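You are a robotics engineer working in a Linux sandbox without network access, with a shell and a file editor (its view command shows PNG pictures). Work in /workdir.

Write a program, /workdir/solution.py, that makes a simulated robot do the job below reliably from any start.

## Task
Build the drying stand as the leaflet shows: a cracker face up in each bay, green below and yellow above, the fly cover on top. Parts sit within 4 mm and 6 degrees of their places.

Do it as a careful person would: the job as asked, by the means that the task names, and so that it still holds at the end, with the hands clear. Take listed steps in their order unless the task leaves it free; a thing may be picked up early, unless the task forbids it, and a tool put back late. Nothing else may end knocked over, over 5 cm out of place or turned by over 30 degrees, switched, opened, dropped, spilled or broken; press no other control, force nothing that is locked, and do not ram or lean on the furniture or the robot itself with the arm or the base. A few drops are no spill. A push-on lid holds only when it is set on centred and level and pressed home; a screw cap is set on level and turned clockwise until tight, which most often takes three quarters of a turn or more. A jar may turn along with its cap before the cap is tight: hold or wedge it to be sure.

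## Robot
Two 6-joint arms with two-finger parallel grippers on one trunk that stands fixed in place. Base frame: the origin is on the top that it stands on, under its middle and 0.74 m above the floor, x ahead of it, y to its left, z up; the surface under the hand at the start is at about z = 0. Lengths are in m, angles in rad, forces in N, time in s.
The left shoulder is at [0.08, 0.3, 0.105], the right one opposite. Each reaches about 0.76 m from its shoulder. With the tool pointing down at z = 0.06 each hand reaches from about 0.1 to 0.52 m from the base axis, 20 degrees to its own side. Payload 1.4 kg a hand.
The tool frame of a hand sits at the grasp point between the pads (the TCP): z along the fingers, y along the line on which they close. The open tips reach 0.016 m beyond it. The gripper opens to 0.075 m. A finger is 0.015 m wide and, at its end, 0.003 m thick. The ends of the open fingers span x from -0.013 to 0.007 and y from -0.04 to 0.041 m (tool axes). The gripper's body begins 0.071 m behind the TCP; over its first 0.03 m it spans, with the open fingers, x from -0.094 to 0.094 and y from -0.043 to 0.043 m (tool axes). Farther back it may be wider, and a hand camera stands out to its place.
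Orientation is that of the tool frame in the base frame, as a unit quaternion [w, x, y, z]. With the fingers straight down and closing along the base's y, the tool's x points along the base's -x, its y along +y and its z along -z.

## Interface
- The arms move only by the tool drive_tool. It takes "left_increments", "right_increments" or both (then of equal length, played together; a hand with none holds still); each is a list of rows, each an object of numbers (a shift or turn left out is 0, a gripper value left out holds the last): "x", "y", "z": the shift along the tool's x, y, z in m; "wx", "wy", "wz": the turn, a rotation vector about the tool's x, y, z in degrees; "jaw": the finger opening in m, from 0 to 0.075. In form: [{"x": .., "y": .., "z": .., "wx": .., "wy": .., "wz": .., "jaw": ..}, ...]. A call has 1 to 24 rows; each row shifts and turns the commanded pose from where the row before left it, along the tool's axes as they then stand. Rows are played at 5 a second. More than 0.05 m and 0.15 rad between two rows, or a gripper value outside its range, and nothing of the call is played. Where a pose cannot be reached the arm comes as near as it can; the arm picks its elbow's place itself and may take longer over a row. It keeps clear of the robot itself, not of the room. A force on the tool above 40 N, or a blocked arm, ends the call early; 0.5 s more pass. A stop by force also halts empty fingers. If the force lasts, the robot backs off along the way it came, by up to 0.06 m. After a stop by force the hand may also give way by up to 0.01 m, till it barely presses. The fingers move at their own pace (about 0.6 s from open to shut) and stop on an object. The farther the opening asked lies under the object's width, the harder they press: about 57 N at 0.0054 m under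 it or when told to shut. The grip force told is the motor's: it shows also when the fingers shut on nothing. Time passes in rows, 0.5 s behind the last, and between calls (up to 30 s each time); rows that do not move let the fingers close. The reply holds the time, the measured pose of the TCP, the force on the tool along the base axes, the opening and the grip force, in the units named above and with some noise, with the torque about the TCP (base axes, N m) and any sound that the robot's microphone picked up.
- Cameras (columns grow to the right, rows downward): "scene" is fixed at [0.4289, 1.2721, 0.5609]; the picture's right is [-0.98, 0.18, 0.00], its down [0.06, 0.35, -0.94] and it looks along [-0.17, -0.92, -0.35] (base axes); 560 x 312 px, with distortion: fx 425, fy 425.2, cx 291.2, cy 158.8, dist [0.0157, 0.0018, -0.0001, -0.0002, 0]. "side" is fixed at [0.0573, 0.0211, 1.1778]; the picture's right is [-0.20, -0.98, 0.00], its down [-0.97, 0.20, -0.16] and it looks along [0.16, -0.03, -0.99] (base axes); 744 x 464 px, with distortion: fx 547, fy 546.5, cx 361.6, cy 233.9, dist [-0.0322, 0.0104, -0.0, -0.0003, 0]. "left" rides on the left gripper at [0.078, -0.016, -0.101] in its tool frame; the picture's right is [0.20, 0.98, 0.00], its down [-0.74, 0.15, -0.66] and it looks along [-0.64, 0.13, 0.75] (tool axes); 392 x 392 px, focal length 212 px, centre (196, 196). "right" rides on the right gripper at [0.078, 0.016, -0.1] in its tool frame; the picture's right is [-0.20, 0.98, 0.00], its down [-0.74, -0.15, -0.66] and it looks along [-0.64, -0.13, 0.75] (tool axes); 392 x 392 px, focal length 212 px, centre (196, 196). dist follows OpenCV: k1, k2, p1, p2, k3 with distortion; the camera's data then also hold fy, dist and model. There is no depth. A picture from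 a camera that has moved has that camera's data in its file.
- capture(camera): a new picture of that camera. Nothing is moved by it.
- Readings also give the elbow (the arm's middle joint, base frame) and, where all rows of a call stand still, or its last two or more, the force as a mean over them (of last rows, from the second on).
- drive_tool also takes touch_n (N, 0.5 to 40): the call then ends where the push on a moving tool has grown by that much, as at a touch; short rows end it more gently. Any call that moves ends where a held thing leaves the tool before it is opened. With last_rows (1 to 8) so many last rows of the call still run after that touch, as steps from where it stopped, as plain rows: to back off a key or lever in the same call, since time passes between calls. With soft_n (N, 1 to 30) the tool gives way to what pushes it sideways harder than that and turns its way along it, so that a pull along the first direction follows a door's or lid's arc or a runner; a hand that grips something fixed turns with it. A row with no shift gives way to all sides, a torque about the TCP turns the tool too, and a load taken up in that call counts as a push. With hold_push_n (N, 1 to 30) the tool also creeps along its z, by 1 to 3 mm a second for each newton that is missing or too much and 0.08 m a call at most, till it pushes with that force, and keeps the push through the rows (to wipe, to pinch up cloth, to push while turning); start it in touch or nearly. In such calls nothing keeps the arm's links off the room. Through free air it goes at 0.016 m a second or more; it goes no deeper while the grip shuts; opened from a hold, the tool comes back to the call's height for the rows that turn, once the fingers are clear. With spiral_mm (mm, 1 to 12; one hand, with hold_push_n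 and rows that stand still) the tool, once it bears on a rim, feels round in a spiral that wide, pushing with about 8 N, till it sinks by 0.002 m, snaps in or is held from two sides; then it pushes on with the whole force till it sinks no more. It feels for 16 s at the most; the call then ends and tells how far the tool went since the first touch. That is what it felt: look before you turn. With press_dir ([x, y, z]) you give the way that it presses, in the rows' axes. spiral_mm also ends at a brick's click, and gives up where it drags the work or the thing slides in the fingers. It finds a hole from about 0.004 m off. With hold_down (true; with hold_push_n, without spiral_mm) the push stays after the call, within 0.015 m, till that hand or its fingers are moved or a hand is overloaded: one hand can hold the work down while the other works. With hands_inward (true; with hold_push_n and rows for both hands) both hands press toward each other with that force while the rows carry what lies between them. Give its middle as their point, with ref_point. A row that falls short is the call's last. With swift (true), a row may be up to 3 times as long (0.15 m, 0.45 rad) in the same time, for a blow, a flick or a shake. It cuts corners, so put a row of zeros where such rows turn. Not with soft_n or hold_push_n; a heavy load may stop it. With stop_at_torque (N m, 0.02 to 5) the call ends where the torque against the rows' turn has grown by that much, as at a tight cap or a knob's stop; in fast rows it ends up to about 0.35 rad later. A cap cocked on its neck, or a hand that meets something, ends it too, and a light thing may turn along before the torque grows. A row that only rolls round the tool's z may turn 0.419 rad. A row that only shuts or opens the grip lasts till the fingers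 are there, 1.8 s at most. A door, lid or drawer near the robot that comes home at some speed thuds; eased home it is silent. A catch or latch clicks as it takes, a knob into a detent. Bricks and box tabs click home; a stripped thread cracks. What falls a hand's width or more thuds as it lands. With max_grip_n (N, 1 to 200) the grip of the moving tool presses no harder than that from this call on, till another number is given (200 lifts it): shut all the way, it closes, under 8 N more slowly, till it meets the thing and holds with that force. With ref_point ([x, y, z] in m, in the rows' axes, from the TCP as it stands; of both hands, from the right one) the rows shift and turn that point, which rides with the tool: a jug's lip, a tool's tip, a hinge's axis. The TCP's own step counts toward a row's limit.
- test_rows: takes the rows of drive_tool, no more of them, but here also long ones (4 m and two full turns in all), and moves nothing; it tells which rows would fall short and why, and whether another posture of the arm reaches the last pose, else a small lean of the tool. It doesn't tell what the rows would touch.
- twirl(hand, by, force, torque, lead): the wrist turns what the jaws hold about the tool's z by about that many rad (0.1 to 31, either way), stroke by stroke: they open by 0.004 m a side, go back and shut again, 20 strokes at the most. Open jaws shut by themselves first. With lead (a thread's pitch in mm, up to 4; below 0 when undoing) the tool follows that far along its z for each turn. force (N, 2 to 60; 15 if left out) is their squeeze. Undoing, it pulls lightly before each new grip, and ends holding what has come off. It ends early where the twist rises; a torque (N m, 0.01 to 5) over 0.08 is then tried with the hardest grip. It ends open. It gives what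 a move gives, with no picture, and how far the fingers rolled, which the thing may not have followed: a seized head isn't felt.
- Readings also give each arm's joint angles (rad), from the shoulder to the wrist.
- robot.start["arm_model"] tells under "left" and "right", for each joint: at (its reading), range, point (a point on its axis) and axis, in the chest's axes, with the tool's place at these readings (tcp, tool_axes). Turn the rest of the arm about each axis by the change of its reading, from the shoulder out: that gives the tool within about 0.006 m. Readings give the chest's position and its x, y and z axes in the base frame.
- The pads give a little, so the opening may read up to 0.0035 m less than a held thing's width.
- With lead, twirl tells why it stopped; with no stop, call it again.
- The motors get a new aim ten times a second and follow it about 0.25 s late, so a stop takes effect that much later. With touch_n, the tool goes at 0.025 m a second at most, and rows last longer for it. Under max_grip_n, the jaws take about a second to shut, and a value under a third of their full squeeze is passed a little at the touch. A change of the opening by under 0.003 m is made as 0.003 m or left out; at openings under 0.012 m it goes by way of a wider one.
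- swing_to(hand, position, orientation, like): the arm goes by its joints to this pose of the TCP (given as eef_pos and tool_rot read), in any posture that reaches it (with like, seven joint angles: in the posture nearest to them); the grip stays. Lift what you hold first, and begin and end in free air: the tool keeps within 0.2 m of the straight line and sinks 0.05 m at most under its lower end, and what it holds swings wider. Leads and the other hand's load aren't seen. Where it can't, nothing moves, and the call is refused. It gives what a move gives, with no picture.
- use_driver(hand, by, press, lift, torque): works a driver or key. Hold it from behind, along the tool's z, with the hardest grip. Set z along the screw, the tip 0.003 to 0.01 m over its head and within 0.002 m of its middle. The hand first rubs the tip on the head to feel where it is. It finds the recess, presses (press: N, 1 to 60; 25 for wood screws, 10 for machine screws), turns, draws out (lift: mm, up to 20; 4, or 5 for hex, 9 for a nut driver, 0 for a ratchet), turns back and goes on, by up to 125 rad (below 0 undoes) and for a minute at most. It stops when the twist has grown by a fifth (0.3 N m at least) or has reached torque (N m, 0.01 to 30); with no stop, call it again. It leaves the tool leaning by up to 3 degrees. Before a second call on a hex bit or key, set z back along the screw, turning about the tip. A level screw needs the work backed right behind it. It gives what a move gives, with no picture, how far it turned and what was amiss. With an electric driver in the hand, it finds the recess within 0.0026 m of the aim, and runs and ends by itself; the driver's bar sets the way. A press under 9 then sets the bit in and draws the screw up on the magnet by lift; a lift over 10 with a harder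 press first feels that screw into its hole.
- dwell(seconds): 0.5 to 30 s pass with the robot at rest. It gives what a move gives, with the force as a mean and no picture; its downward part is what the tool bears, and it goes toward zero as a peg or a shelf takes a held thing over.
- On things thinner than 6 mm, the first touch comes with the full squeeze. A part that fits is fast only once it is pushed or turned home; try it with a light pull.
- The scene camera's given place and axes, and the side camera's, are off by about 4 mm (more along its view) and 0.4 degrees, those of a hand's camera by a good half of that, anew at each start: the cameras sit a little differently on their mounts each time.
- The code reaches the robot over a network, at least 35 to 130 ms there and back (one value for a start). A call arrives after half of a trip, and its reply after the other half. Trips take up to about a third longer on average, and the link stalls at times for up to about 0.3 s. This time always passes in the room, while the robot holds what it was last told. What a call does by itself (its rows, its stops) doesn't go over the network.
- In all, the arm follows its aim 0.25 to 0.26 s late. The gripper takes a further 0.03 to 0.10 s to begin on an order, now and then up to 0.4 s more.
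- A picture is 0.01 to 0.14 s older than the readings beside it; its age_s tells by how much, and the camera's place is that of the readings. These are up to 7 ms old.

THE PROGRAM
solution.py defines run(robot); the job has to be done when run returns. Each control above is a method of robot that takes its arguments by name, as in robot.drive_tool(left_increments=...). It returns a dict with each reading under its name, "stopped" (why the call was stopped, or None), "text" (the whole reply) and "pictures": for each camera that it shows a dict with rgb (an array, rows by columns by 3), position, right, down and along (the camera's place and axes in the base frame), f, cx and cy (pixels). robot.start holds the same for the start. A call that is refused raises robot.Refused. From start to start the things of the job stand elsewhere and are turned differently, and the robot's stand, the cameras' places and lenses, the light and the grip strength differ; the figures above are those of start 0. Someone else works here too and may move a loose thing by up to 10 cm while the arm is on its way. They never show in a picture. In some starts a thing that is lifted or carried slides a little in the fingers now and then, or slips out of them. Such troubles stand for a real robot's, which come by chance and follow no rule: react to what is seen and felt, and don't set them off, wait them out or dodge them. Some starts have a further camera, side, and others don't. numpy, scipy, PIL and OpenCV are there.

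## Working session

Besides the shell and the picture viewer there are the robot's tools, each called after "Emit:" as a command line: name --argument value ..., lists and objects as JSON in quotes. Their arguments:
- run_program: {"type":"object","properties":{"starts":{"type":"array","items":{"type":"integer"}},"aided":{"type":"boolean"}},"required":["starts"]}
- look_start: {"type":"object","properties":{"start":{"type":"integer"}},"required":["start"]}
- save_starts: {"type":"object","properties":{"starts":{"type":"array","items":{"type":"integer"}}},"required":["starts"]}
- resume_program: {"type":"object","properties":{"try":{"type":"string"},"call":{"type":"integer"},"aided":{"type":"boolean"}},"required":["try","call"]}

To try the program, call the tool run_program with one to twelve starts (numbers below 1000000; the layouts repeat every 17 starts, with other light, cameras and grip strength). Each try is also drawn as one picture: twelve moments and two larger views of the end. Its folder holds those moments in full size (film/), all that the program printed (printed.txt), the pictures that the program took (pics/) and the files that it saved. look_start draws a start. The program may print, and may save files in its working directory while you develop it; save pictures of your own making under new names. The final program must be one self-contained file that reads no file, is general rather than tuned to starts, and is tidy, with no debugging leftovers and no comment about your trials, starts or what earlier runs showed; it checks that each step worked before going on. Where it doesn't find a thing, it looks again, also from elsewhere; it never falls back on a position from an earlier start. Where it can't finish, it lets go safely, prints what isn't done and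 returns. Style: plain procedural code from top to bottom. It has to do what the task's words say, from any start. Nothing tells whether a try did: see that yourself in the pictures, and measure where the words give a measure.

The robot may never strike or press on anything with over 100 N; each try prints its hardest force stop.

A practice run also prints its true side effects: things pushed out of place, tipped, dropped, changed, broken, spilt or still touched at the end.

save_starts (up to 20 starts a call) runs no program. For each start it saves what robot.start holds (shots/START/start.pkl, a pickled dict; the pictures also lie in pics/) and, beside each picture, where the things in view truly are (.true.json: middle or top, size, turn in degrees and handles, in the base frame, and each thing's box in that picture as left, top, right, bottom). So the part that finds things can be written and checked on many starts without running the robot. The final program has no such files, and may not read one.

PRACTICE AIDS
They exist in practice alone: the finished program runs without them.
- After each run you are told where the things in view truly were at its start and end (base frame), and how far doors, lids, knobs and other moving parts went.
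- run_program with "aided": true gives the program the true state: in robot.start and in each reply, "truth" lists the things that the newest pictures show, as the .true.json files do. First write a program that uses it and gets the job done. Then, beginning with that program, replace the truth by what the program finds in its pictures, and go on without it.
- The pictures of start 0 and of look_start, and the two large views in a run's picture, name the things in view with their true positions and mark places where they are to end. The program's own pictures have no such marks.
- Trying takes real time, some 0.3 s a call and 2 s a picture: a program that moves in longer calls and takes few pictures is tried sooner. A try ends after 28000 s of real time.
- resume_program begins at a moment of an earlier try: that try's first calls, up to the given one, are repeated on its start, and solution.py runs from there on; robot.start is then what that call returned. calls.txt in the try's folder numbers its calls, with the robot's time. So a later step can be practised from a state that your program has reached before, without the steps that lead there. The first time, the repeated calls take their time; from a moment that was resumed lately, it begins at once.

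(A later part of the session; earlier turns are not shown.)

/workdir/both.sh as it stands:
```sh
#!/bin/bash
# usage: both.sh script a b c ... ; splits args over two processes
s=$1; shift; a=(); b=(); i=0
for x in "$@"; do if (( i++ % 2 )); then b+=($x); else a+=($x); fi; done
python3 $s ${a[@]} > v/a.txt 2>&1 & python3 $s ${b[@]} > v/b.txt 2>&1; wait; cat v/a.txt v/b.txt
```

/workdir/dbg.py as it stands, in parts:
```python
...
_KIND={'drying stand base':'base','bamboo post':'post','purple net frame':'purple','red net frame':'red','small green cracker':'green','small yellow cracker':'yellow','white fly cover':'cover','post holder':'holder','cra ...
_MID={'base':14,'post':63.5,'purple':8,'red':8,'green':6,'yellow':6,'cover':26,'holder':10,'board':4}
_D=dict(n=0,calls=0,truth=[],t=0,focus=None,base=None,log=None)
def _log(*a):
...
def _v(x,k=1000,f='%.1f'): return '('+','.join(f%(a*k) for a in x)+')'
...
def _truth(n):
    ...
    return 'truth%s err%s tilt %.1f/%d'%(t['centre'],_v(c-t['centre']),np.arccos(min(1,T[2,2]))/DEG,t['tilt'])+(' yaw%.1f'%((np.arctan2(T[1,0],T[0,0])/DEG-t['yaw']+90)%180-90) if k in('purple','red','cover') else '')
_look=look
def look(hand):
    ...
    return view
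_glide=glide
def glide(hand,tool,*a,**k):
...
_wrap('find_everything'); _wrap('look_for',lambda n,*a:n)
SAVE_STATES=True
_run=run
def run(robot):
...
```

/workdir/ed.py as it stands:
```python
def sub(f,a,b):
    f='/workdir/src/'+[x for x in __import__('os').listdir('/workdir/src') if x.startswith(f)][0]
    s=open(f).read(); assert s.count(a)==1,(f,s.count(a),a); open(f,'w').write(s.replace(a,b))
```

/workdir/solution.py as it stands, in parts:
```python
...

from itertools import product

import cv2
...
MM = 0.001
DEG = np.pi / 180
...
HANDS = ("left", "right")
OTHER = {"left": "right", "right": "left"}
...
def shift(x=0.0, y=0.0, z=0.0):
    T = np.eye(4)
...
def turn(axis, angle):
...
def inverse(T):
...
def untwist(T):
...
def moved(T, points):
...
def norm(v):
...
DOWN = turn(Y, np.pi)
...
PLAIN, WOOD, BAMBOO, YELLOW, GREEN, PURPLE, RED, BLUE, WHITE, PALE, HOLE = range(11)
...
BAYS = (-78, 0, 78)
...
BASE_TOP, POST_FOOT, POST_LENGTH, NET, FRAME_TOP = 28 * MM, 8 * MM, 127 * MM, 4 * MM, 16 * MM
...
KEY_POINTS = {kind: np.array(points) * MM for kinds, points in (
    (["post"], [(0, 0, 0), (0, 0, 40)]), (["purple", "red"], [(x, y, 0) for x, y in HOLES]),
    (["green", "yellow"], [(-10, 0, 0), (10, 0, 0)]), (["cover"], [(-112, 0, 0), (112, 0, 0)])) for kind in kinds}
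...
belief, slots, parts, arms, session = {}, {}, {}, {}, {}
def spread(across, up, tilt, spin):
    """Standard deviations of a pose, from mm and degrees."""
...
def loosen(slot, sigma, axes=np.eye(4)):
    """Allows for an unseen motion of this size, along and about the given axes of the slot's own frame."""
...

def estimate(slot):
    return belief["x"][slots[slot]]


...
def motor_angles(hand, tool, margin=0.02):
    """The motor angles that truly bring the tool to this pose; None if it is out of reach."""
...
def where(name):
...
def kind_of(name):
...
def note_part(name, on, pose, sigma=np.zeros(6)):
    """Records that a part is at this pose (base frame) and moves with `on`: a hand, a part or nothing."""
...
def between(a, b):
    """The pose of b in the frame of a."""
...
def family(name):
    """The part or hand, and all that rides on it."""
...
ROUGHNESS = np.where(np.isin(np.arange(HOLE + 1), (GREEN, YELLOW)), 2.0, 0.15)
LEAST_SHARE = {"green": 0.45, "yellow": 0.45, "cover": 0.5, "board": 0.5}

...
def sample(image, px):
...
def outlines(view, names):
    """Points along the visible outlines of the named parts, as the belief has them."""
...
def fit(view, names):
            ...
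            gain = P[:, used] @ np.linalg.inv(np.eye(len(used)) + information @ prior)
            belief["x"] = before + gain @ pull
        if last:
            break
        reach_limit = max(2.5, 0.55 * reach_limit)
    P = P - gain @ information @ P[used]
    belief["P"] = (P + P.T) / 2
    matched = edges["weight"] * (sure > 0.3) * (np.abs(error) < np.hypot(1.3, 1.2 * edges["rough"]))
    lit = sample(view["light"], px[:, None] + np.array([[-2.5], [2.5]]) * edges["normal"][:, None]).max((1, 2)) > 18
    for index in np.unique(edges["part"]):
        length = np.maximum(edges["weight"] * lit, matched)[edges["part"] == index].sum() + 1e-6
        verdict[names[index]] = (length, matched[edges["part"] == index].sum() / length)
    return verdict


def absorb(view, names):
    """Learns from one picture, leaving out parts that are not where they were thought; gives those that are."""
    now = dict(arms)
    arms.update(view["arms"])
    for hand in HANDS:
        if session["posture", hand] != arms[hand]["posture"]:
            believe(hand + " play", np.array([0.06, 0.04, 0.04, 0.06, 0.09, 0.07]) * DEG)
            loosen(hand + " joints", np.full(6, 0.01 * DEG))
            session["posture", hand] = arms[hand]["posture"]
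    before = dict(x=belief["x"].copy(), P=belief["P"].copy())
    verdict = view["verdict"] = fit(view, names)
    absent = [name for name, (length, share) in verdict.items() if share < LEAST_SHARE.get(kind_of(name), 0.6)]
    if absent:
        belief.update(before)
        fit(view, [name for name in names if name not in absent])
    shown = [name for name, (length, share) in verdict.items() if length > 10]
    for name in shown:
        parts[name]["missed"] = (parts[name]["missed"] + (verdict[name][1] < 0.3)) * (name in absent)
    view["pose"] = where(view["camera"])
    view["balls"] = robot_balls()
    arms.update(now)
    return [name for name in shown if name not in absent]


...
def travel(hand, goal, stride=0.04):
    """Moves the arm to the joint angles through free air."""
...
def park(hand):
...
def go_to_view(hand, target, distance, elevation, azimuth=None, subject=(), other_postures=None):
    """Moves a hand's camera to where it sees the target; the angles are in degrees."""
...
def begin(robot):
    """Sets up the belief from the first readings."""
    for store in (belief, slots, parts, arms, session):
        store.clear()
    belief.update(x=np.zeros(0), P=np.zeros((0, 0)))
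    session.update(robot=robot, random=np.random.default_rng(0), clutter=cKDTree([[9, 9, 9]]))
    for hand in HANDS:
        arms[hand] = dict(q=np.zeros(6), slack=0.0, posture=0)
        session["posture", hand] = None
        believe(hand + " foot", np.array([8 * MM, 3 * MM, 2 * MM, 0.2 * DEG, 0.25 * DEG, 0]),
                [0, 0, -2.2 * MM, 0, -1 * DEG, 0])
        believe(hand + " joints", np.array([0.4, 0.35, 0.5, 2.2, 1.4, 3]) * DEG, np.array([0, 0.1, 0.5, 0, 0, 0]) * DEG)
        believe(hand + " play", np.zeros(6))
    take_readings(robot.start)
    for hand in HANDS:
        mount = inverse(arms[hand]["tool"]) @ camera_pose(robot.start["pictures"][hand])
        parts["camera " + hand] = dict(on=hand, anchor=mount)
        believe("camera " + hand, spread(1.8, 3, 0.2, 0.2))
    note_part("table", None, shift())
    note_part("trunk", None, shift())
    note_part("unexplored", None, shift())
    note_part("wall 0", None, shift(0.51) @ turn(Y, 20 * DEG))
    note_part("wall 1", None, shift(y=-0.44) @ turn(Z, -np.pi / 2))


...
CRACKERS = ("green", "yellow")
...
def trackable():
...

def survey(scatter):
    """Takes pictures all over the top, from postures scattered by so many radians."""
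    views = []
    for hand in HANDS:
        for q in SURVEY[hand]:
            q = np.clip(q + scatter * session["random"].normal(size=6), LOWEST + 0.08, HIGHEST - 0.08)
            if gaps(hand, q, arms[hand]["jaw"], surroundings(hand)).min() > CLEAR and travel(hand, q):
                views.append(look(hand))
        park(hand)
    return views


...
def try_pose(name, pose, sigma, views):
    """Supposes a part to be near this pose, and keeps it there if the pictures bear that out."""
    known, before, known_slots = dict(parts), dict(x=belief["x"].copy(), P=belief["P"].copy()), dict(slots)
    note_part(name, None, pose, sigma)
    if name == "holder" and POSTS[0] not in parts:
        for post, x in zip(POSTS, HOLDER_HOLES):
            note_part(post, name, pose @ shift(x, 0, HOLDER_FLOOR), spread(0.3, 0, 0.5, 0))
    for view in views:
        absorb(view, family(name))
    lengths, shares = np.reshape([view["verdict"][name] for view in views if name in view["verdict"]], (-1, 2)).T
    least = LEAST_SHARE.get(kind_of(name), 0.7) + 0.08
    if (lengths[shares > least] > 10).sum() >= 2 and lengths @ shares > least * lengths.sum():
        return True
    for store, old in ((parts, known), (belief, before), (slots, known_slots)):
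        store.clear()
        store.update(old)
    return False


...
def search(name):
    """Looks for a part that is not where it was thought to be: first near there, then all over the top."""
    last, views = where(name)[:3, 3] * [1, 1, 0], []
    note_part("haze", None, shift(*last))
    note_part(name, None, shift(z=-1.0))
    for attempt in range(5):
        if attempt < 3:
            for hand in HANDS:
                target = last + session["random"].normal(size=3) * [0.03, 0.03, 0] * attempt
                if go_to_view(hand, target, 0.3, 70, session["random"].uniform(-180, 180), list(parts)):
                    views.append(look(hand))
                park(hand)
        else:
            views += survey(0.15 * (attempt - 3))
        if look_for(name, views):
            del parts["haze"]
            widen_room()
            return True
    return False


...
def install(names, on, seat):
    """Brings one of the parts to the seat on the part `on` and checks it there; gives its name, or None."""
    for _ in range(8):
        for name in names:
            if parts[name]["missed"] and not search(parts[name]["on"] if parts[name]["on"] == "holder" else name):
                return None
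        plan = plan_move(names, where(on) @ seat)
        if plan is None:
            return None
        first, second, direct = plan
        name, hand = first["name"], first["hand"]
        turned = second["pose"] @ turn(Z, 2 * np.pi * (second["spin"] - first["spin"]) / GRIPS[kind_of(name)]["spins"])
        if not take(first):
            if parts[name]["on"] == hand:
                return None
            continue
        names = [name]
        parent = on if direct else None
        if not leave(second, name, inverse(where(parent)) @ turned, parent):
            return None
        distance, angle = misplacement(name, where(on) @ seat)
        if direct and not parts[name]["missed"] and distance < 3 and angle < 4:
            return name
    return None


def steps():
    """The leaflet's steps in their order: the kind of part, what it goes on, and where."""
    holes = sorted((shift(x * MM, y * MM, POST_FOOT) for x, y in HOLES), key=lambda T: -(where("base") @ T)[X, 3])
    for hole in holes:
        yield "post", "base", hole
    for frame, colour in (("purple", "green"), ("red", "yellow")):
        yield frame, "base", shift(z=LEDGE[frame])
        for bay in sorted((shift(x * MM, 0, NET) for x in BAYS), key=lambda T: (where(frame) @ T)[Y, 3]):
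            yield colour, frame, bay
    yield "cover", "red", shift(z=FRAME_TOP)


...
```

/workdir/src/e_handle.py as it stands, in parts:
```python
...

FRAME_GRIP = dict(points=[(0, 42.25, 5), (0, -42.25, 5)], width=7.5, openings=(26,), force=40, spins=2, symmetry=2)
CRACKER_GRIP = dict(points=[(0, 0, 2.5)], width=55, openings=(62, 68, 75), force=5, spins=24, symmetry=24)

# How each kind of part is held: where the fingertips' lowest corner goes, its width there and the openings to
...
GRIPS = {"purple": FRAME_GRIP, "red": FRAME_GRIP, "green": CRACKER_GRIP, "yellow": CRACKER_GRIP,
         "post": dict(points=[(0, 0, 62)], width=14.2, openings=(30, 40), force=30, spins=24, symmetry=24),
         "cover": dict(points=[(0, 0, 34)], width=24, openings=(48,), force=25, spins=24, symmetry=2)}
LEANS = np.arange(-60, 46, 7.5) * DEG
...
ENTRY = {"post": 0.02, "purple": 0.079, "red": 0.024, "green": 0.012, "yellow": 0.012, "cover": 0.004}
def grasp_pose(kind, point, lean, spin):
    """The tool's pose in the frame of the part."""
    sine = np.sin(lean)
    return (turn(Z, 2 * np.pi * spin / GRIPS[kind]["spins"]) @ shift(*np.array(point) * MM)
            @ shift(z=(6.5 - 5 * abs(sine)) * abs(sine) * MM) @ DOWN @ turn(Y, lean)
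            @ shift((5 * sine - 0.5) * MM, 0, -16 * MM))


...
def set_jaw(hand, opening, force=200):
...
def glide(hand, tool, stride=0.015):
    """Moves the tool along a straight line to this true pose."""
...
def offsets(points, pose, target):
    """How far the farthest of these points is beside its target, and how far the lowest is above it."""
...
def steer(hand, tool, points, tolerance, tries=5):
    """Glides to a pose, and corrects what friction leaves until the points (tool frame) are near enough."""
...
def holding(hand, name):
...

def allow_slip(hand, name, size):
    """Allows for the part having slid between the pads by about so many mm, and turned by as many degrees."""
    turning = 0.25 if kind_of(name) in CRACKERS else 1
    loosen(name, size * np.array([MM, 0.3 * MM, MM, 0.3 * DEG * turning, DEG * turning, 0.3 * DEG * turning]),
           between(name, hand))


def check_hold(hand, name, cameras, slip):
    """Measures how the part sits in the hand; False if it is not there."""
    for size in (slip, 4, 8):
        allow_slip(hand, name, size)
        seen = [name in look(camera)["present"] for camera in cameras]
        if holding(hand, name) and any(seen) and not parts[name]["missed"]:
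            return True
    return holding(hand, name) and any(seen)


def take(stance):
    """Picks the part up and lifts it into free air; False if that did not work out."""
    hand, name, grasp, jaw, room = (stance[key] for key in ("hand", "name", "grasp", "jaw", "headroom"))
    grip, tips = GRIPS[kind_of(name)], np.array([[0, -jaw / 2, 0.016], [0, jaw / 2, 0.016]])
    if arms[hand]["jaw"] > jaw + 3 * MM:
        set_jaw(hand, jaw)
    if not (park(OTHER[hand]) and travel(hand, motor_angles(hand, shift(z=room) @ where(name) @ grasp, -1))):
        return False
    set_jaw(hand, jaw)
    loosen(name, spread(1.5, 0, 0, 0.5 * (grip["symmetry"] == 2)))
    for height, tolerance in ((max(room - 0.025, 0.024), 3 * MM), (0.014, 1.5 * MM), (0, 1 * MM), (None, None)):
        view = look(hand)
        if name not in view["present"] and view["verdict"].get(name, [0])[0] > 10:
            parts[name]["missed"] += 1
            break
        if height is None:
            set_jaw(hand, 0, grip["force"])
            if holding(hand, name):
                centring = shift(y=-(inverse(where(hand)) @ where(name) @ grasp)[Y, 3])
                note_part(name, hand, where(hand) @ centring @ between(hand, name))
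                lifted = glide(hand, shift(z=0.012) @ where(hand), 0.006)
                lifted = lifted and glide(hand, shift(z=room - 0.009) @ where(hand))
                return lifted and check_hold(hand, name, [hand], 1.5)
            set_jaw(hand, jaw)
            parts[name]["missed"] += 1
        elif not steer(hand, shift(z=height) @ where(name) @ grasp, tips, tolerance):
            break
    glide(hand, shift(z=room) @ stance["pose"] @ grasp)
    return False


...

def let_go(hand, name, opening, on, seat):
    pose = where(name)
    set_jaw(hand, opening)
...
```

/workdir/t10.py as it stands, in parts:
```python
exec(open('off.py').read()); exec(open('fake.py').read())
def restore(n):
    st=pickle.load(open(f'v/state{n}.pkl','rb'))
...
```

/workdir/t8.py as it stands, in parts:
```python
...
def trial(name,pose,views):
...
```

View /workdir/v/m.png

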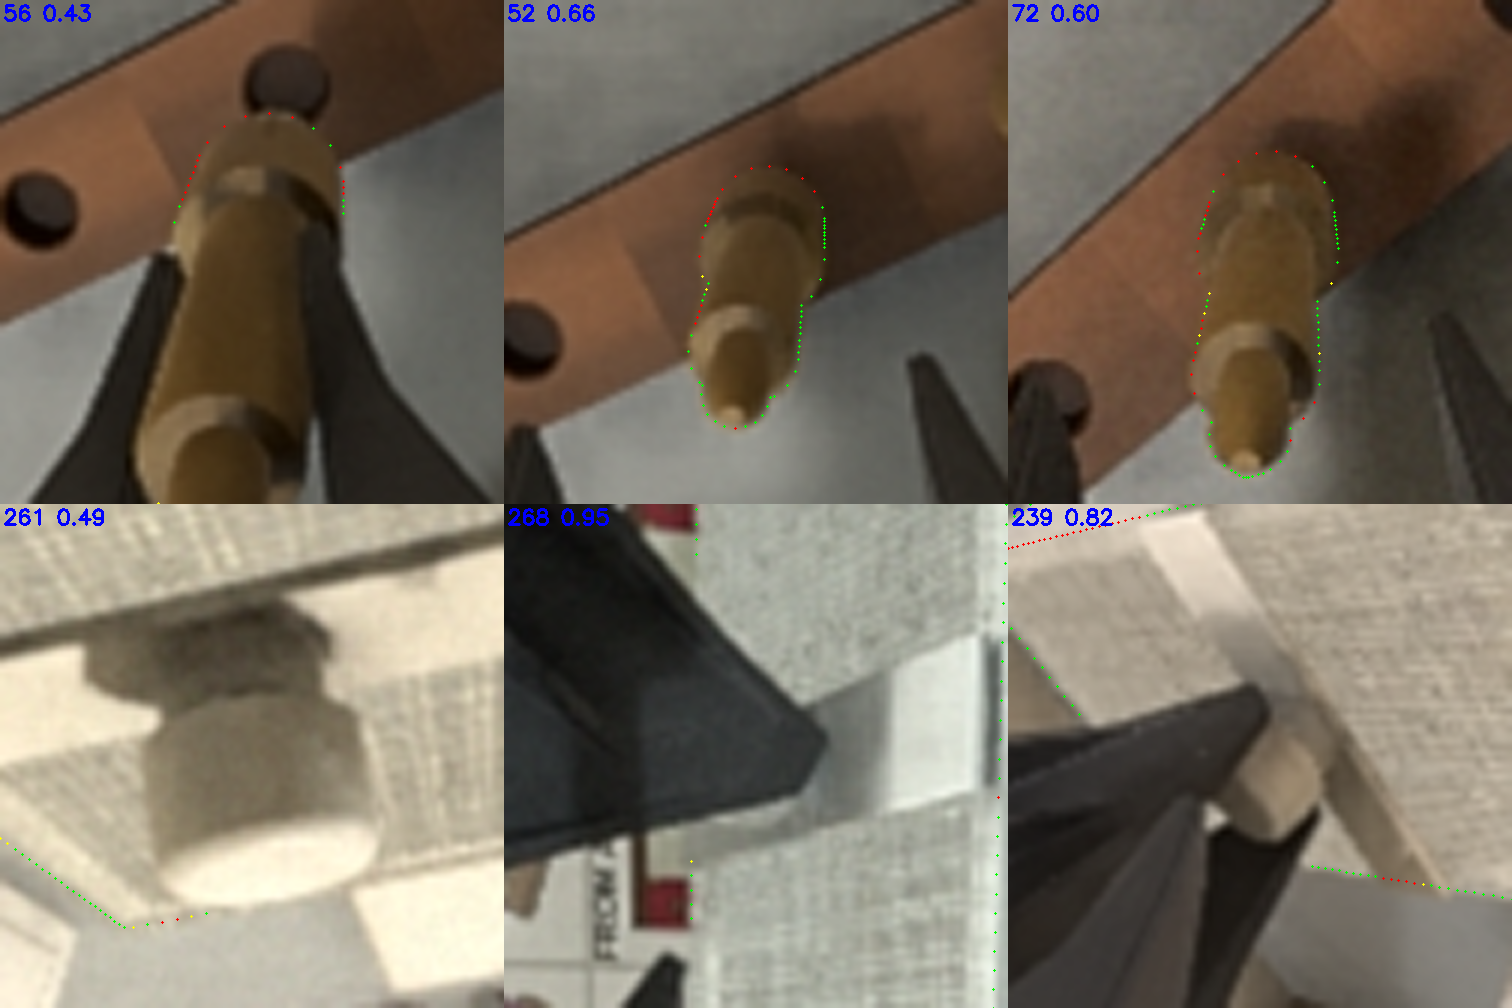

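```bash
cd /workdir && python3 - <<'E'
from ed import sub
sub('a','from itertools import product\n','from copy import deepcopy\nfrom itertools import product\n')
sub('a','''def estimate(slot):''','''def snapshot():
    return deepcopy((belief, slots, parts))


def restore(saved):
    for store, old in zip((belief, slots, parts), deepcopy(saved)):
        store.clear()
        store.update(old)


def estimate(slot):''')
sub('b','''    lit = sample(view["light"], px[:, None] + np.array([[-2.5], [2.5]]) * edges["normal"][:, None]).max((1, 2)) > 18
''','''    lit = sample(view["light"], px[:, None] + np.array([[-2.5], [2.5]]) * edges["normal"][:, None]).max((1, 2)) > 18
    telling = lit & ((edges["inner"] != BAMBOO) | (edges["outer"] != WOOD))
''')
sub('b','edges["weight"] * lit, matched','edges["weight"] * telling, matched')
sub('b','''LEAST_SHARE = {"green": 0.45, "yellow": 0.45, "cover": 0.5, "board": 0.5}''','''LEAST_SHARE = {"green": 0.45, "yellow": 0.45, "cover": 0.5, "board": 0.5, "post": 0.5}
LOST_SHARE = 0.3''')
sub('b','(verdict[name][1] < 0.3)','(verdict[name][1] < LOST_SHARE)')
sub('b','''        if session["posture", hand] != arms[hand]["posture"]:''','''        if belief.get(hand) != arms[hand]["posture"]:''')
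sub('b','''            session["posture", hand] = arms[hand]["posture"]''','''            belief[hand] = arms[hand]["posture"]''')
sub('c','''        session["posture", hand] = None
''','')
sub('d','''    known, before, known_slots = dict(parts), dict(x=belief["x"].copy(), P=belief["P"].copy()), dict(slots)
''','''    before = snapshot()
''')
sub('d','''    for store, old in ((parts, known), (belief, before), (slots, known_slots)):
        store.clear()
        store.update(old)
    return False''','''    restore(before)
    return False''')
sub('d','''def survey(scatter):''','''def matched(name, views):
    """How much of a part's outline the pictures showed, and what share of it was where the belief has it."""
    lengths, shares = np.reshape([view["verdict"][name] for view in views if name in view["verdict"]], (-1, 2)).T
    return lengths.sum(), lengths @ shares / max(lengths.sum(), 1e-6)


def examine(name, cameras, allowances, axes=np.eye(4)):
    """Measures a part anew, allowing for the least unseen motion that explains the pictures; False if it is gone."""
    views, before, trials = [capture(hand) for hand in cameras], snapshot(), []
    for sigma in allowances:
        restore(before)
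        loosen(name, sigma, axes)
        for view in views:
            absorb(view, trackable())
        trials.append((*matched(name, views), snapshot()))
        if trials[-1][1] > 0.9:
            break
    best = max(share for _, share, _ in trials)
    length, share, state = next(trial for trial in trials if trial[1] > best - 0.07)
    restore(state)
    parts[name]["missed"] = int(length > 10 and share < LOST_SHARE + 0.05)
    return not parts[name]["missed"]


def survey(scatter):''')
sub('d','''    last, views = where(name)[:3, 3] * [1, 1, 0], []
''','''    last, views = where(name)[:3, 3] * [1, 1, 0], []
    for hand in HANDS:
        park(hand)
''')
sub('e','''FRAME_GRIP = dict(points=[(0, 42.25, 5), (0, -42.25, 5)], width=7.5, openings=(26,), force=40, spins=2, symmetry=2)
CRACKER_GRIP = dict(points=[(0, 0, 2.5)], width=55, openings=(62, 68, 75), force=5, spins=24, symmetry=24)
''','''FRAME_GRIP = dict(points=[(0, 42.25, 6, 0), (0, -42.25, 6, 0)], width=7.5, openings=(26,), force=40, spins=2, symmetry=2)
CRACKER_GRIP = dict(points=[(0, 0, 2.5, 2)], width=55, openings=(62, 68, 75), force=5, spins=24, symmetry=24)
''')
sub('e','points=[(0, 0, 62)]','points=[(0, 0, 62, 8)]')
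sub('e','points=[(0, 0, 34)]','points=[(0, 0, 33, 9)]')
sub('e','''    return (turn(Z, 2 * np.pi * spin / GRIPS[kind]["spins"]) @ shift(*np.array(point) * MM)
            @ shift(z=(6.5 - 5 * abs(sine)) * abs(sine) * MM) @ DOWN @ turn(Y, lean)''','''    return (turn(Z, 2 * np.pi * spin / GRIPS[kind]["spins"]) @ shift(*np.array(point[:3]) * MM)
            @ shift(-point[3] * sine * MM, 0, (6.5 - 5 * abs(sine)) * abs(sine) * MM) @ DOWN @ turn(Y, lean)''')
s=open('src/e_handle.py').read()
i=s.index('def allow_slip'); 
s=s[:i]+'''def check_hold(hand, name, cameras, slip):
    """Measures how the part sits in the hand, where it may have slid by some mm or more; False if it is gone."""
    turning = 0.25 * DEG if kind_of(name) in CRACKERS else DEG
    sliding = np.array([MM, 0.3 * MM, MM, 0.3 * turning, turning, 0.3 * turning])
    seen = examine(name, cameras, [size * sliding for size in (slip, 3, 9)], between(name, hand))
    return holding(hand, name) and (seen or len(cameras) == 1)


def nudges(name, *sizes):
    """How a part may have been pushed along what it stands on, by about so many mm."""
    return [spread(size, 0, 0, 0.35 * size * (GRIPS[kind_of(name)]["symmetry"] == 2)) for size in sizes]


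def take(stance):
    """Picks the part up and lifts it into free air; False if that did not work out."""
    hand, name, grasp, jaw, room = (stance[key] for key in ("hand", "name", "grasp", "jaw", "headroom"))
    grip, tips = GRIPS[kind_of(name)], np.array([[0, -jaw / 2, 0.016], [0, jaw / 2, 0.016]])
    if arms[hand]["jaw"] > jaw + 3 * MM:
        set_jaw(hand, jaw)
    if not (park(OTHER[hand]) and travel(hand, motor_angles(hand, shift(z=room) @ stance["pose"] @ grasp, -1))):
        return False
    set_jaw(hand, jaw)
    loosen(name, *nudges(name, 1.5))
    for height, tolerance in ((max(room - 0.025, 0.024), 3 * MM), (0.014, 1.5 * MM), (0, 1 * MM), (None, None)):
        if not examine(name, [hand], nudges(name, 0, 8)):
            break
        if offsets(tips, where(name) @ grasp, stance["pose"] @ grasp)[0] > 0.01:
            break
        if height is None:
            set_jaw(hand, 0, grip["force"])
            if holding(hand, name):
                centring = shift(y=-(inverse(where(hand)) @ where(name) @ grasp)[Y, 3])
                note_part(name, hand, where(hand) @ centring @ between(hand, name))
                lifted = glide(hand, shift(z=0.012) @ where(hand), 0.006)
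                lifted = lifted and glide(hand, shift(z=room - 0.009) @ where(hand))
                return lifted and check_hold(hand, name, [hand], 1.2)
            set_jaw(hand, jaw)
            parts[name]["missed"] += 1
        elif not steer(hand, shift(z=height) @ where(name) @ grasp, tips, tolerance):
            break
    glide(hand, shift(z=room) @ stance["pose"] @ grasp)
    return False


def leave(stance, name, seat, on):
    """Carries the held part to its seat (a pose on the part `on`), lowers it there and lets go."""
    hand, room, kind = stance["hand"], stance["headroom"], kind_of(name)
    other, points = OTHER[hand], KEY_POINTS[kind]

    def tool_at(height):
        return shift(z=height) @ where(on) @ seat @ between(name, hand)

    postures = [motor_angles(hand, tool_at(height), -1) for height in (room, 0)]
    if any(q is None for q in postures) or not travel(hand, postures[0], 0.025) or not holding(hand, name):
        return False
    target = moved(where(on) @ seat, np.array([0, 0, ENTRY[kind] + 0.012]))
    watched = go_to_view(other, target, 0.24, 40, None, family("base") + [name], postures)
    cameras = [other, hand] if watched else [hand]
    entry = ENTRY[kind] if on else 0.004
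    for attempt in range(3):
        if not check_hold(hand, name, cameras, 1.5):
            return False
        blocked = False
        for height in [entry + 0.012, entry + 0.004] + list(np.linspace(entry, 0.5 * MM, int(entry / 0.008) + 2)[1:]):
            in_tool = moved(between(hand, name), points)
            if not steer(hand, tool_at(height), in_tool, 0.8 * MM, 6 if height > entry else 2):
                blocked = True
                break
            if on:
                loosen("base", spread(0.2, 0, 0, 0.05))
            if not check_hold(hand, name, cameras, 0.2):
                return False
            if offsets(points, where(name), shift(z=height) @ where(on) @ seat)[1] > 4 * MM:
                blocked = True
                break
        if not blocked:
            break
        glide(hand, tool_at(entry + 0.015))
    else:
        return False
    let_go(hand, name, stance["jaw"], on, where(on) @ seat)
    glide(hand, shift(z=0.02) @ where(hand), 0.008)
    glide(hand, shift(z=room - 0.017) @ where(hand))
    examine(name, cameras, nudges(name, 0, 6))
    return True


'''+s[s.index('def let_go'):]
open('src/e_handle.py','w').write(s)
sub('f','''        if not take(first):
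            if parts[name]["on"] == hand:
                return None
            continue
        names = [name]
        parent = on if direct else None
        if not leave(second, name, inverse(where(parent)) @ turned, parent):
            return None
''','''        parent = on if direct else None
        if not (take(first) and leave(second, name, inverse(where(parent)) @ turned, parent)):
            if parts[name]["on"] == hand:
                if holding(hand, name):
                    return None
                note_part(name, None, where(name))
                parts[name]["missed"] = 1
            continue
        names = [name]
''')
sub('f','''        for bay in sorted((shift(x * MM, 0, NET) for x in BAYS), key=lambda T: (where(frame) @ T)[Y, 3]):
            yield colour, frame, bay
    yield "cover", "red", shift(z=FRAME_TOP)''','''        for bay in sorted((shift(x * MM, 0, NET) for x in BAYS), key=lambda T: (where(frame) @ T)[Y, 3]):
            yield colour, frame, shift(*between(frame, "base")[:2, 3] / 2) @ bay
    yield "cover", "red", shift(*between("red", "base")[:2, 3] / 2, FRAME_TOP)''')
E
python3 - <<'E'
s=open('/workdir/dbg.py').read()
i=s.index('_look=look'); j=s.index('_glide=glide')
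s=s[:i]+'''_capture=capture
def capture(hand):
    state=_pickle.dumps((belief,slots,parts,arms,{k:v for k,v in session.items() if k!='robot'}))
    view=_capture(hand); _D['n']+=1; view['n']=_D['n']; view['rgb']=_D['pic']['rgb']; _D['views'].append(view)
    _pickle.dump((state,_D['pic'],hand,_D['focus'],_D['truth']),open('s%03d.pkl'%_D['n'],'wb'))
    for t in _D['truth']:
        if t['name'] in _KIND and _KIND[t['name']] not in('post','green','yellow'):
            old=_D['seen'].get(t['name']); k=_KIND[t['name']]
            if old is not None and k in parts and parts[k]['on'] not in HANDS and norm(np.array(old['centre'])-t['centre'])>0.004 and _D['focus']!=k: _log('TRUTH MOVED',k,old['centre'],old['yaw'],t['centre'],t['yaw'])
            _D['seen'][t['name']]=t
    return view
def _report(tag,n,before,views):
    msg='%s %s'%(tag,' '.join('%d%s'%(v['n'],v['camera'][7]) for v in views))
    if before is not None:
        d=untwist(inverse(before)@where(n))
        msg+=' %s %s d%s r%s %s%s'%(n,' '.join('%d/%.2f'%v['verdict'][n] if n in v['verdict'] else '-' for v in views),_v(before[:3,:3]@d[:3]),_v(before[:3,:3]@d[3:],1/DEG),_truth(n),' JUMP' if norm(d[:3])>0.003 or norm(d[3:])>3*DEG else '')
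    low=['%s %d/%.2f'%(m,*v['verdict'][m]) for v in views for m in v['verdict'] if v['verdict'][m][0]>10 and v['verdict'][m][1]<0.4]
    _log(msg+(' low '+','.join(low) if low else ''))
    for view in views:
      if trackable():
        now=dict(arms); arms.update(view['arms']); e=outlines(view,trackable()); arms.update(now)
        im=cv2.resize(np.ascontiguousarray(view['rgb'][...,::-1]),None,fx=2,fy=2,interpolation=cv2.INTER_CUBIC)
        for p in e['px']:
            x,y=(p*2+0.5).round().astype(int); im[y:y+2,x:x+2]=(255,255,0)
        cv2.putText(im,str(view['n']),(5,30),0,1,(0,0,255),2); cv2.imwrite('o%03d.jpg'%view['n'],im,[1,80])
_look=look
def look(hand):
    n=_D['focus']; before=where(n) if n in parts else None; _D['views']=[]
    view=_look(hand); _report('look',n,before,[view]); return view
_examine=examine
def examine(name,*a,**k):
    before=where(name); _D['views']=[]
    r=_examine(name,*a,**k); _report('exam' if r else 'exam GONE',name,before,_D['views']); return r
'''+s[j:]
s=s.replace("base=None,log=None)","base=None,log=None,views=[],seen={})").replace("SAVE_STATES=True\n","")
open('/workdir/dbg.py','w').write(s)
E
cat > t17.py <<'E'
exec(open('lib.py').read())
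for lean in(-52,0,30):
    G=grasp_pose('cover',(0,0,33,9),lean*DEG,0); print(lean,(moved(G,np.array([[7,0,16],[-6,0,16],[0,0,-100.]])*MM)*1000).round(1).tolist())
E
python3 t17.py; sed -i 's/^def restore(n)/def restore_state(n)/; s/restore(n)/restore_state(n)/' t10.py; python3 mk.py dbg.py; python3 -c "import ast;ast.parse(open('solution.py').read())"; python3 -m pyflakes solution.py 2>/dev/null | head; ./both.sh t9.py 0 2 | cut -c1-200
```

```text
-52 [[5.5, 0.0, 33.0], [13.5, 0.0, 43.2], [-81.6, 0.0, 109.9]]
0 [[-6.5, 0.0, 33.0], [6.5, 0.0, 33.0], [0.5, 0.0, 149.0]]
30 [[-12.3, 0.0, 39.5], [-1.0, 0.0, 33.0], [51.8, 0.0, 136.5]]
== 0 [] 13.9
base(13,-2,0 y-0.2) holder(1,1,0 y-0.0) post 0(0,1,-0 t0/0) post 1(0,1,-0 t0/0) post 2(0,1,-0 t0/0) post 3(-0,1,-0 t0/0) purple(-1,0,0 y-0.5) red(-2,0,0 y-0.8) board(0,0,0 y0.3) cover(0,-0,0 y-0.6) gr
left tip sigma [1.941 1.914 1.081] cam [-1.53   0.873  0.747] [0.622 0.566 0.748] right tip sigma [2.513 1.986 1.244] cam [ 0.683 -3.56  -1.612] [0.71  0.685 0.808] 
== 2 [] 14.0
base(9,3,0 y0.3) holder(-0,-0,0 y0.5) post 0(-0,-1,-0 t0/0) post 1(-0,-1,-0 t0/0) post 2(-0,-1,-0 t0/0) post 3(-1,-1,-0 t0/0) purple(1,-2,0 y0.0) red(0,-2,0 y0.4) board(-1,0,0 y-0.2) cover(1,1,0 y-0.0
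left tip sigma [2.41  2.017 1.44 ] cam [-1.069  0.686  1.043] [0.656 0.619 0.946] right tip sigma [2.111 1.987 1.24 ] cam [-3.696 -2.034  0.667] [0.75  0.628 0.688] 
```

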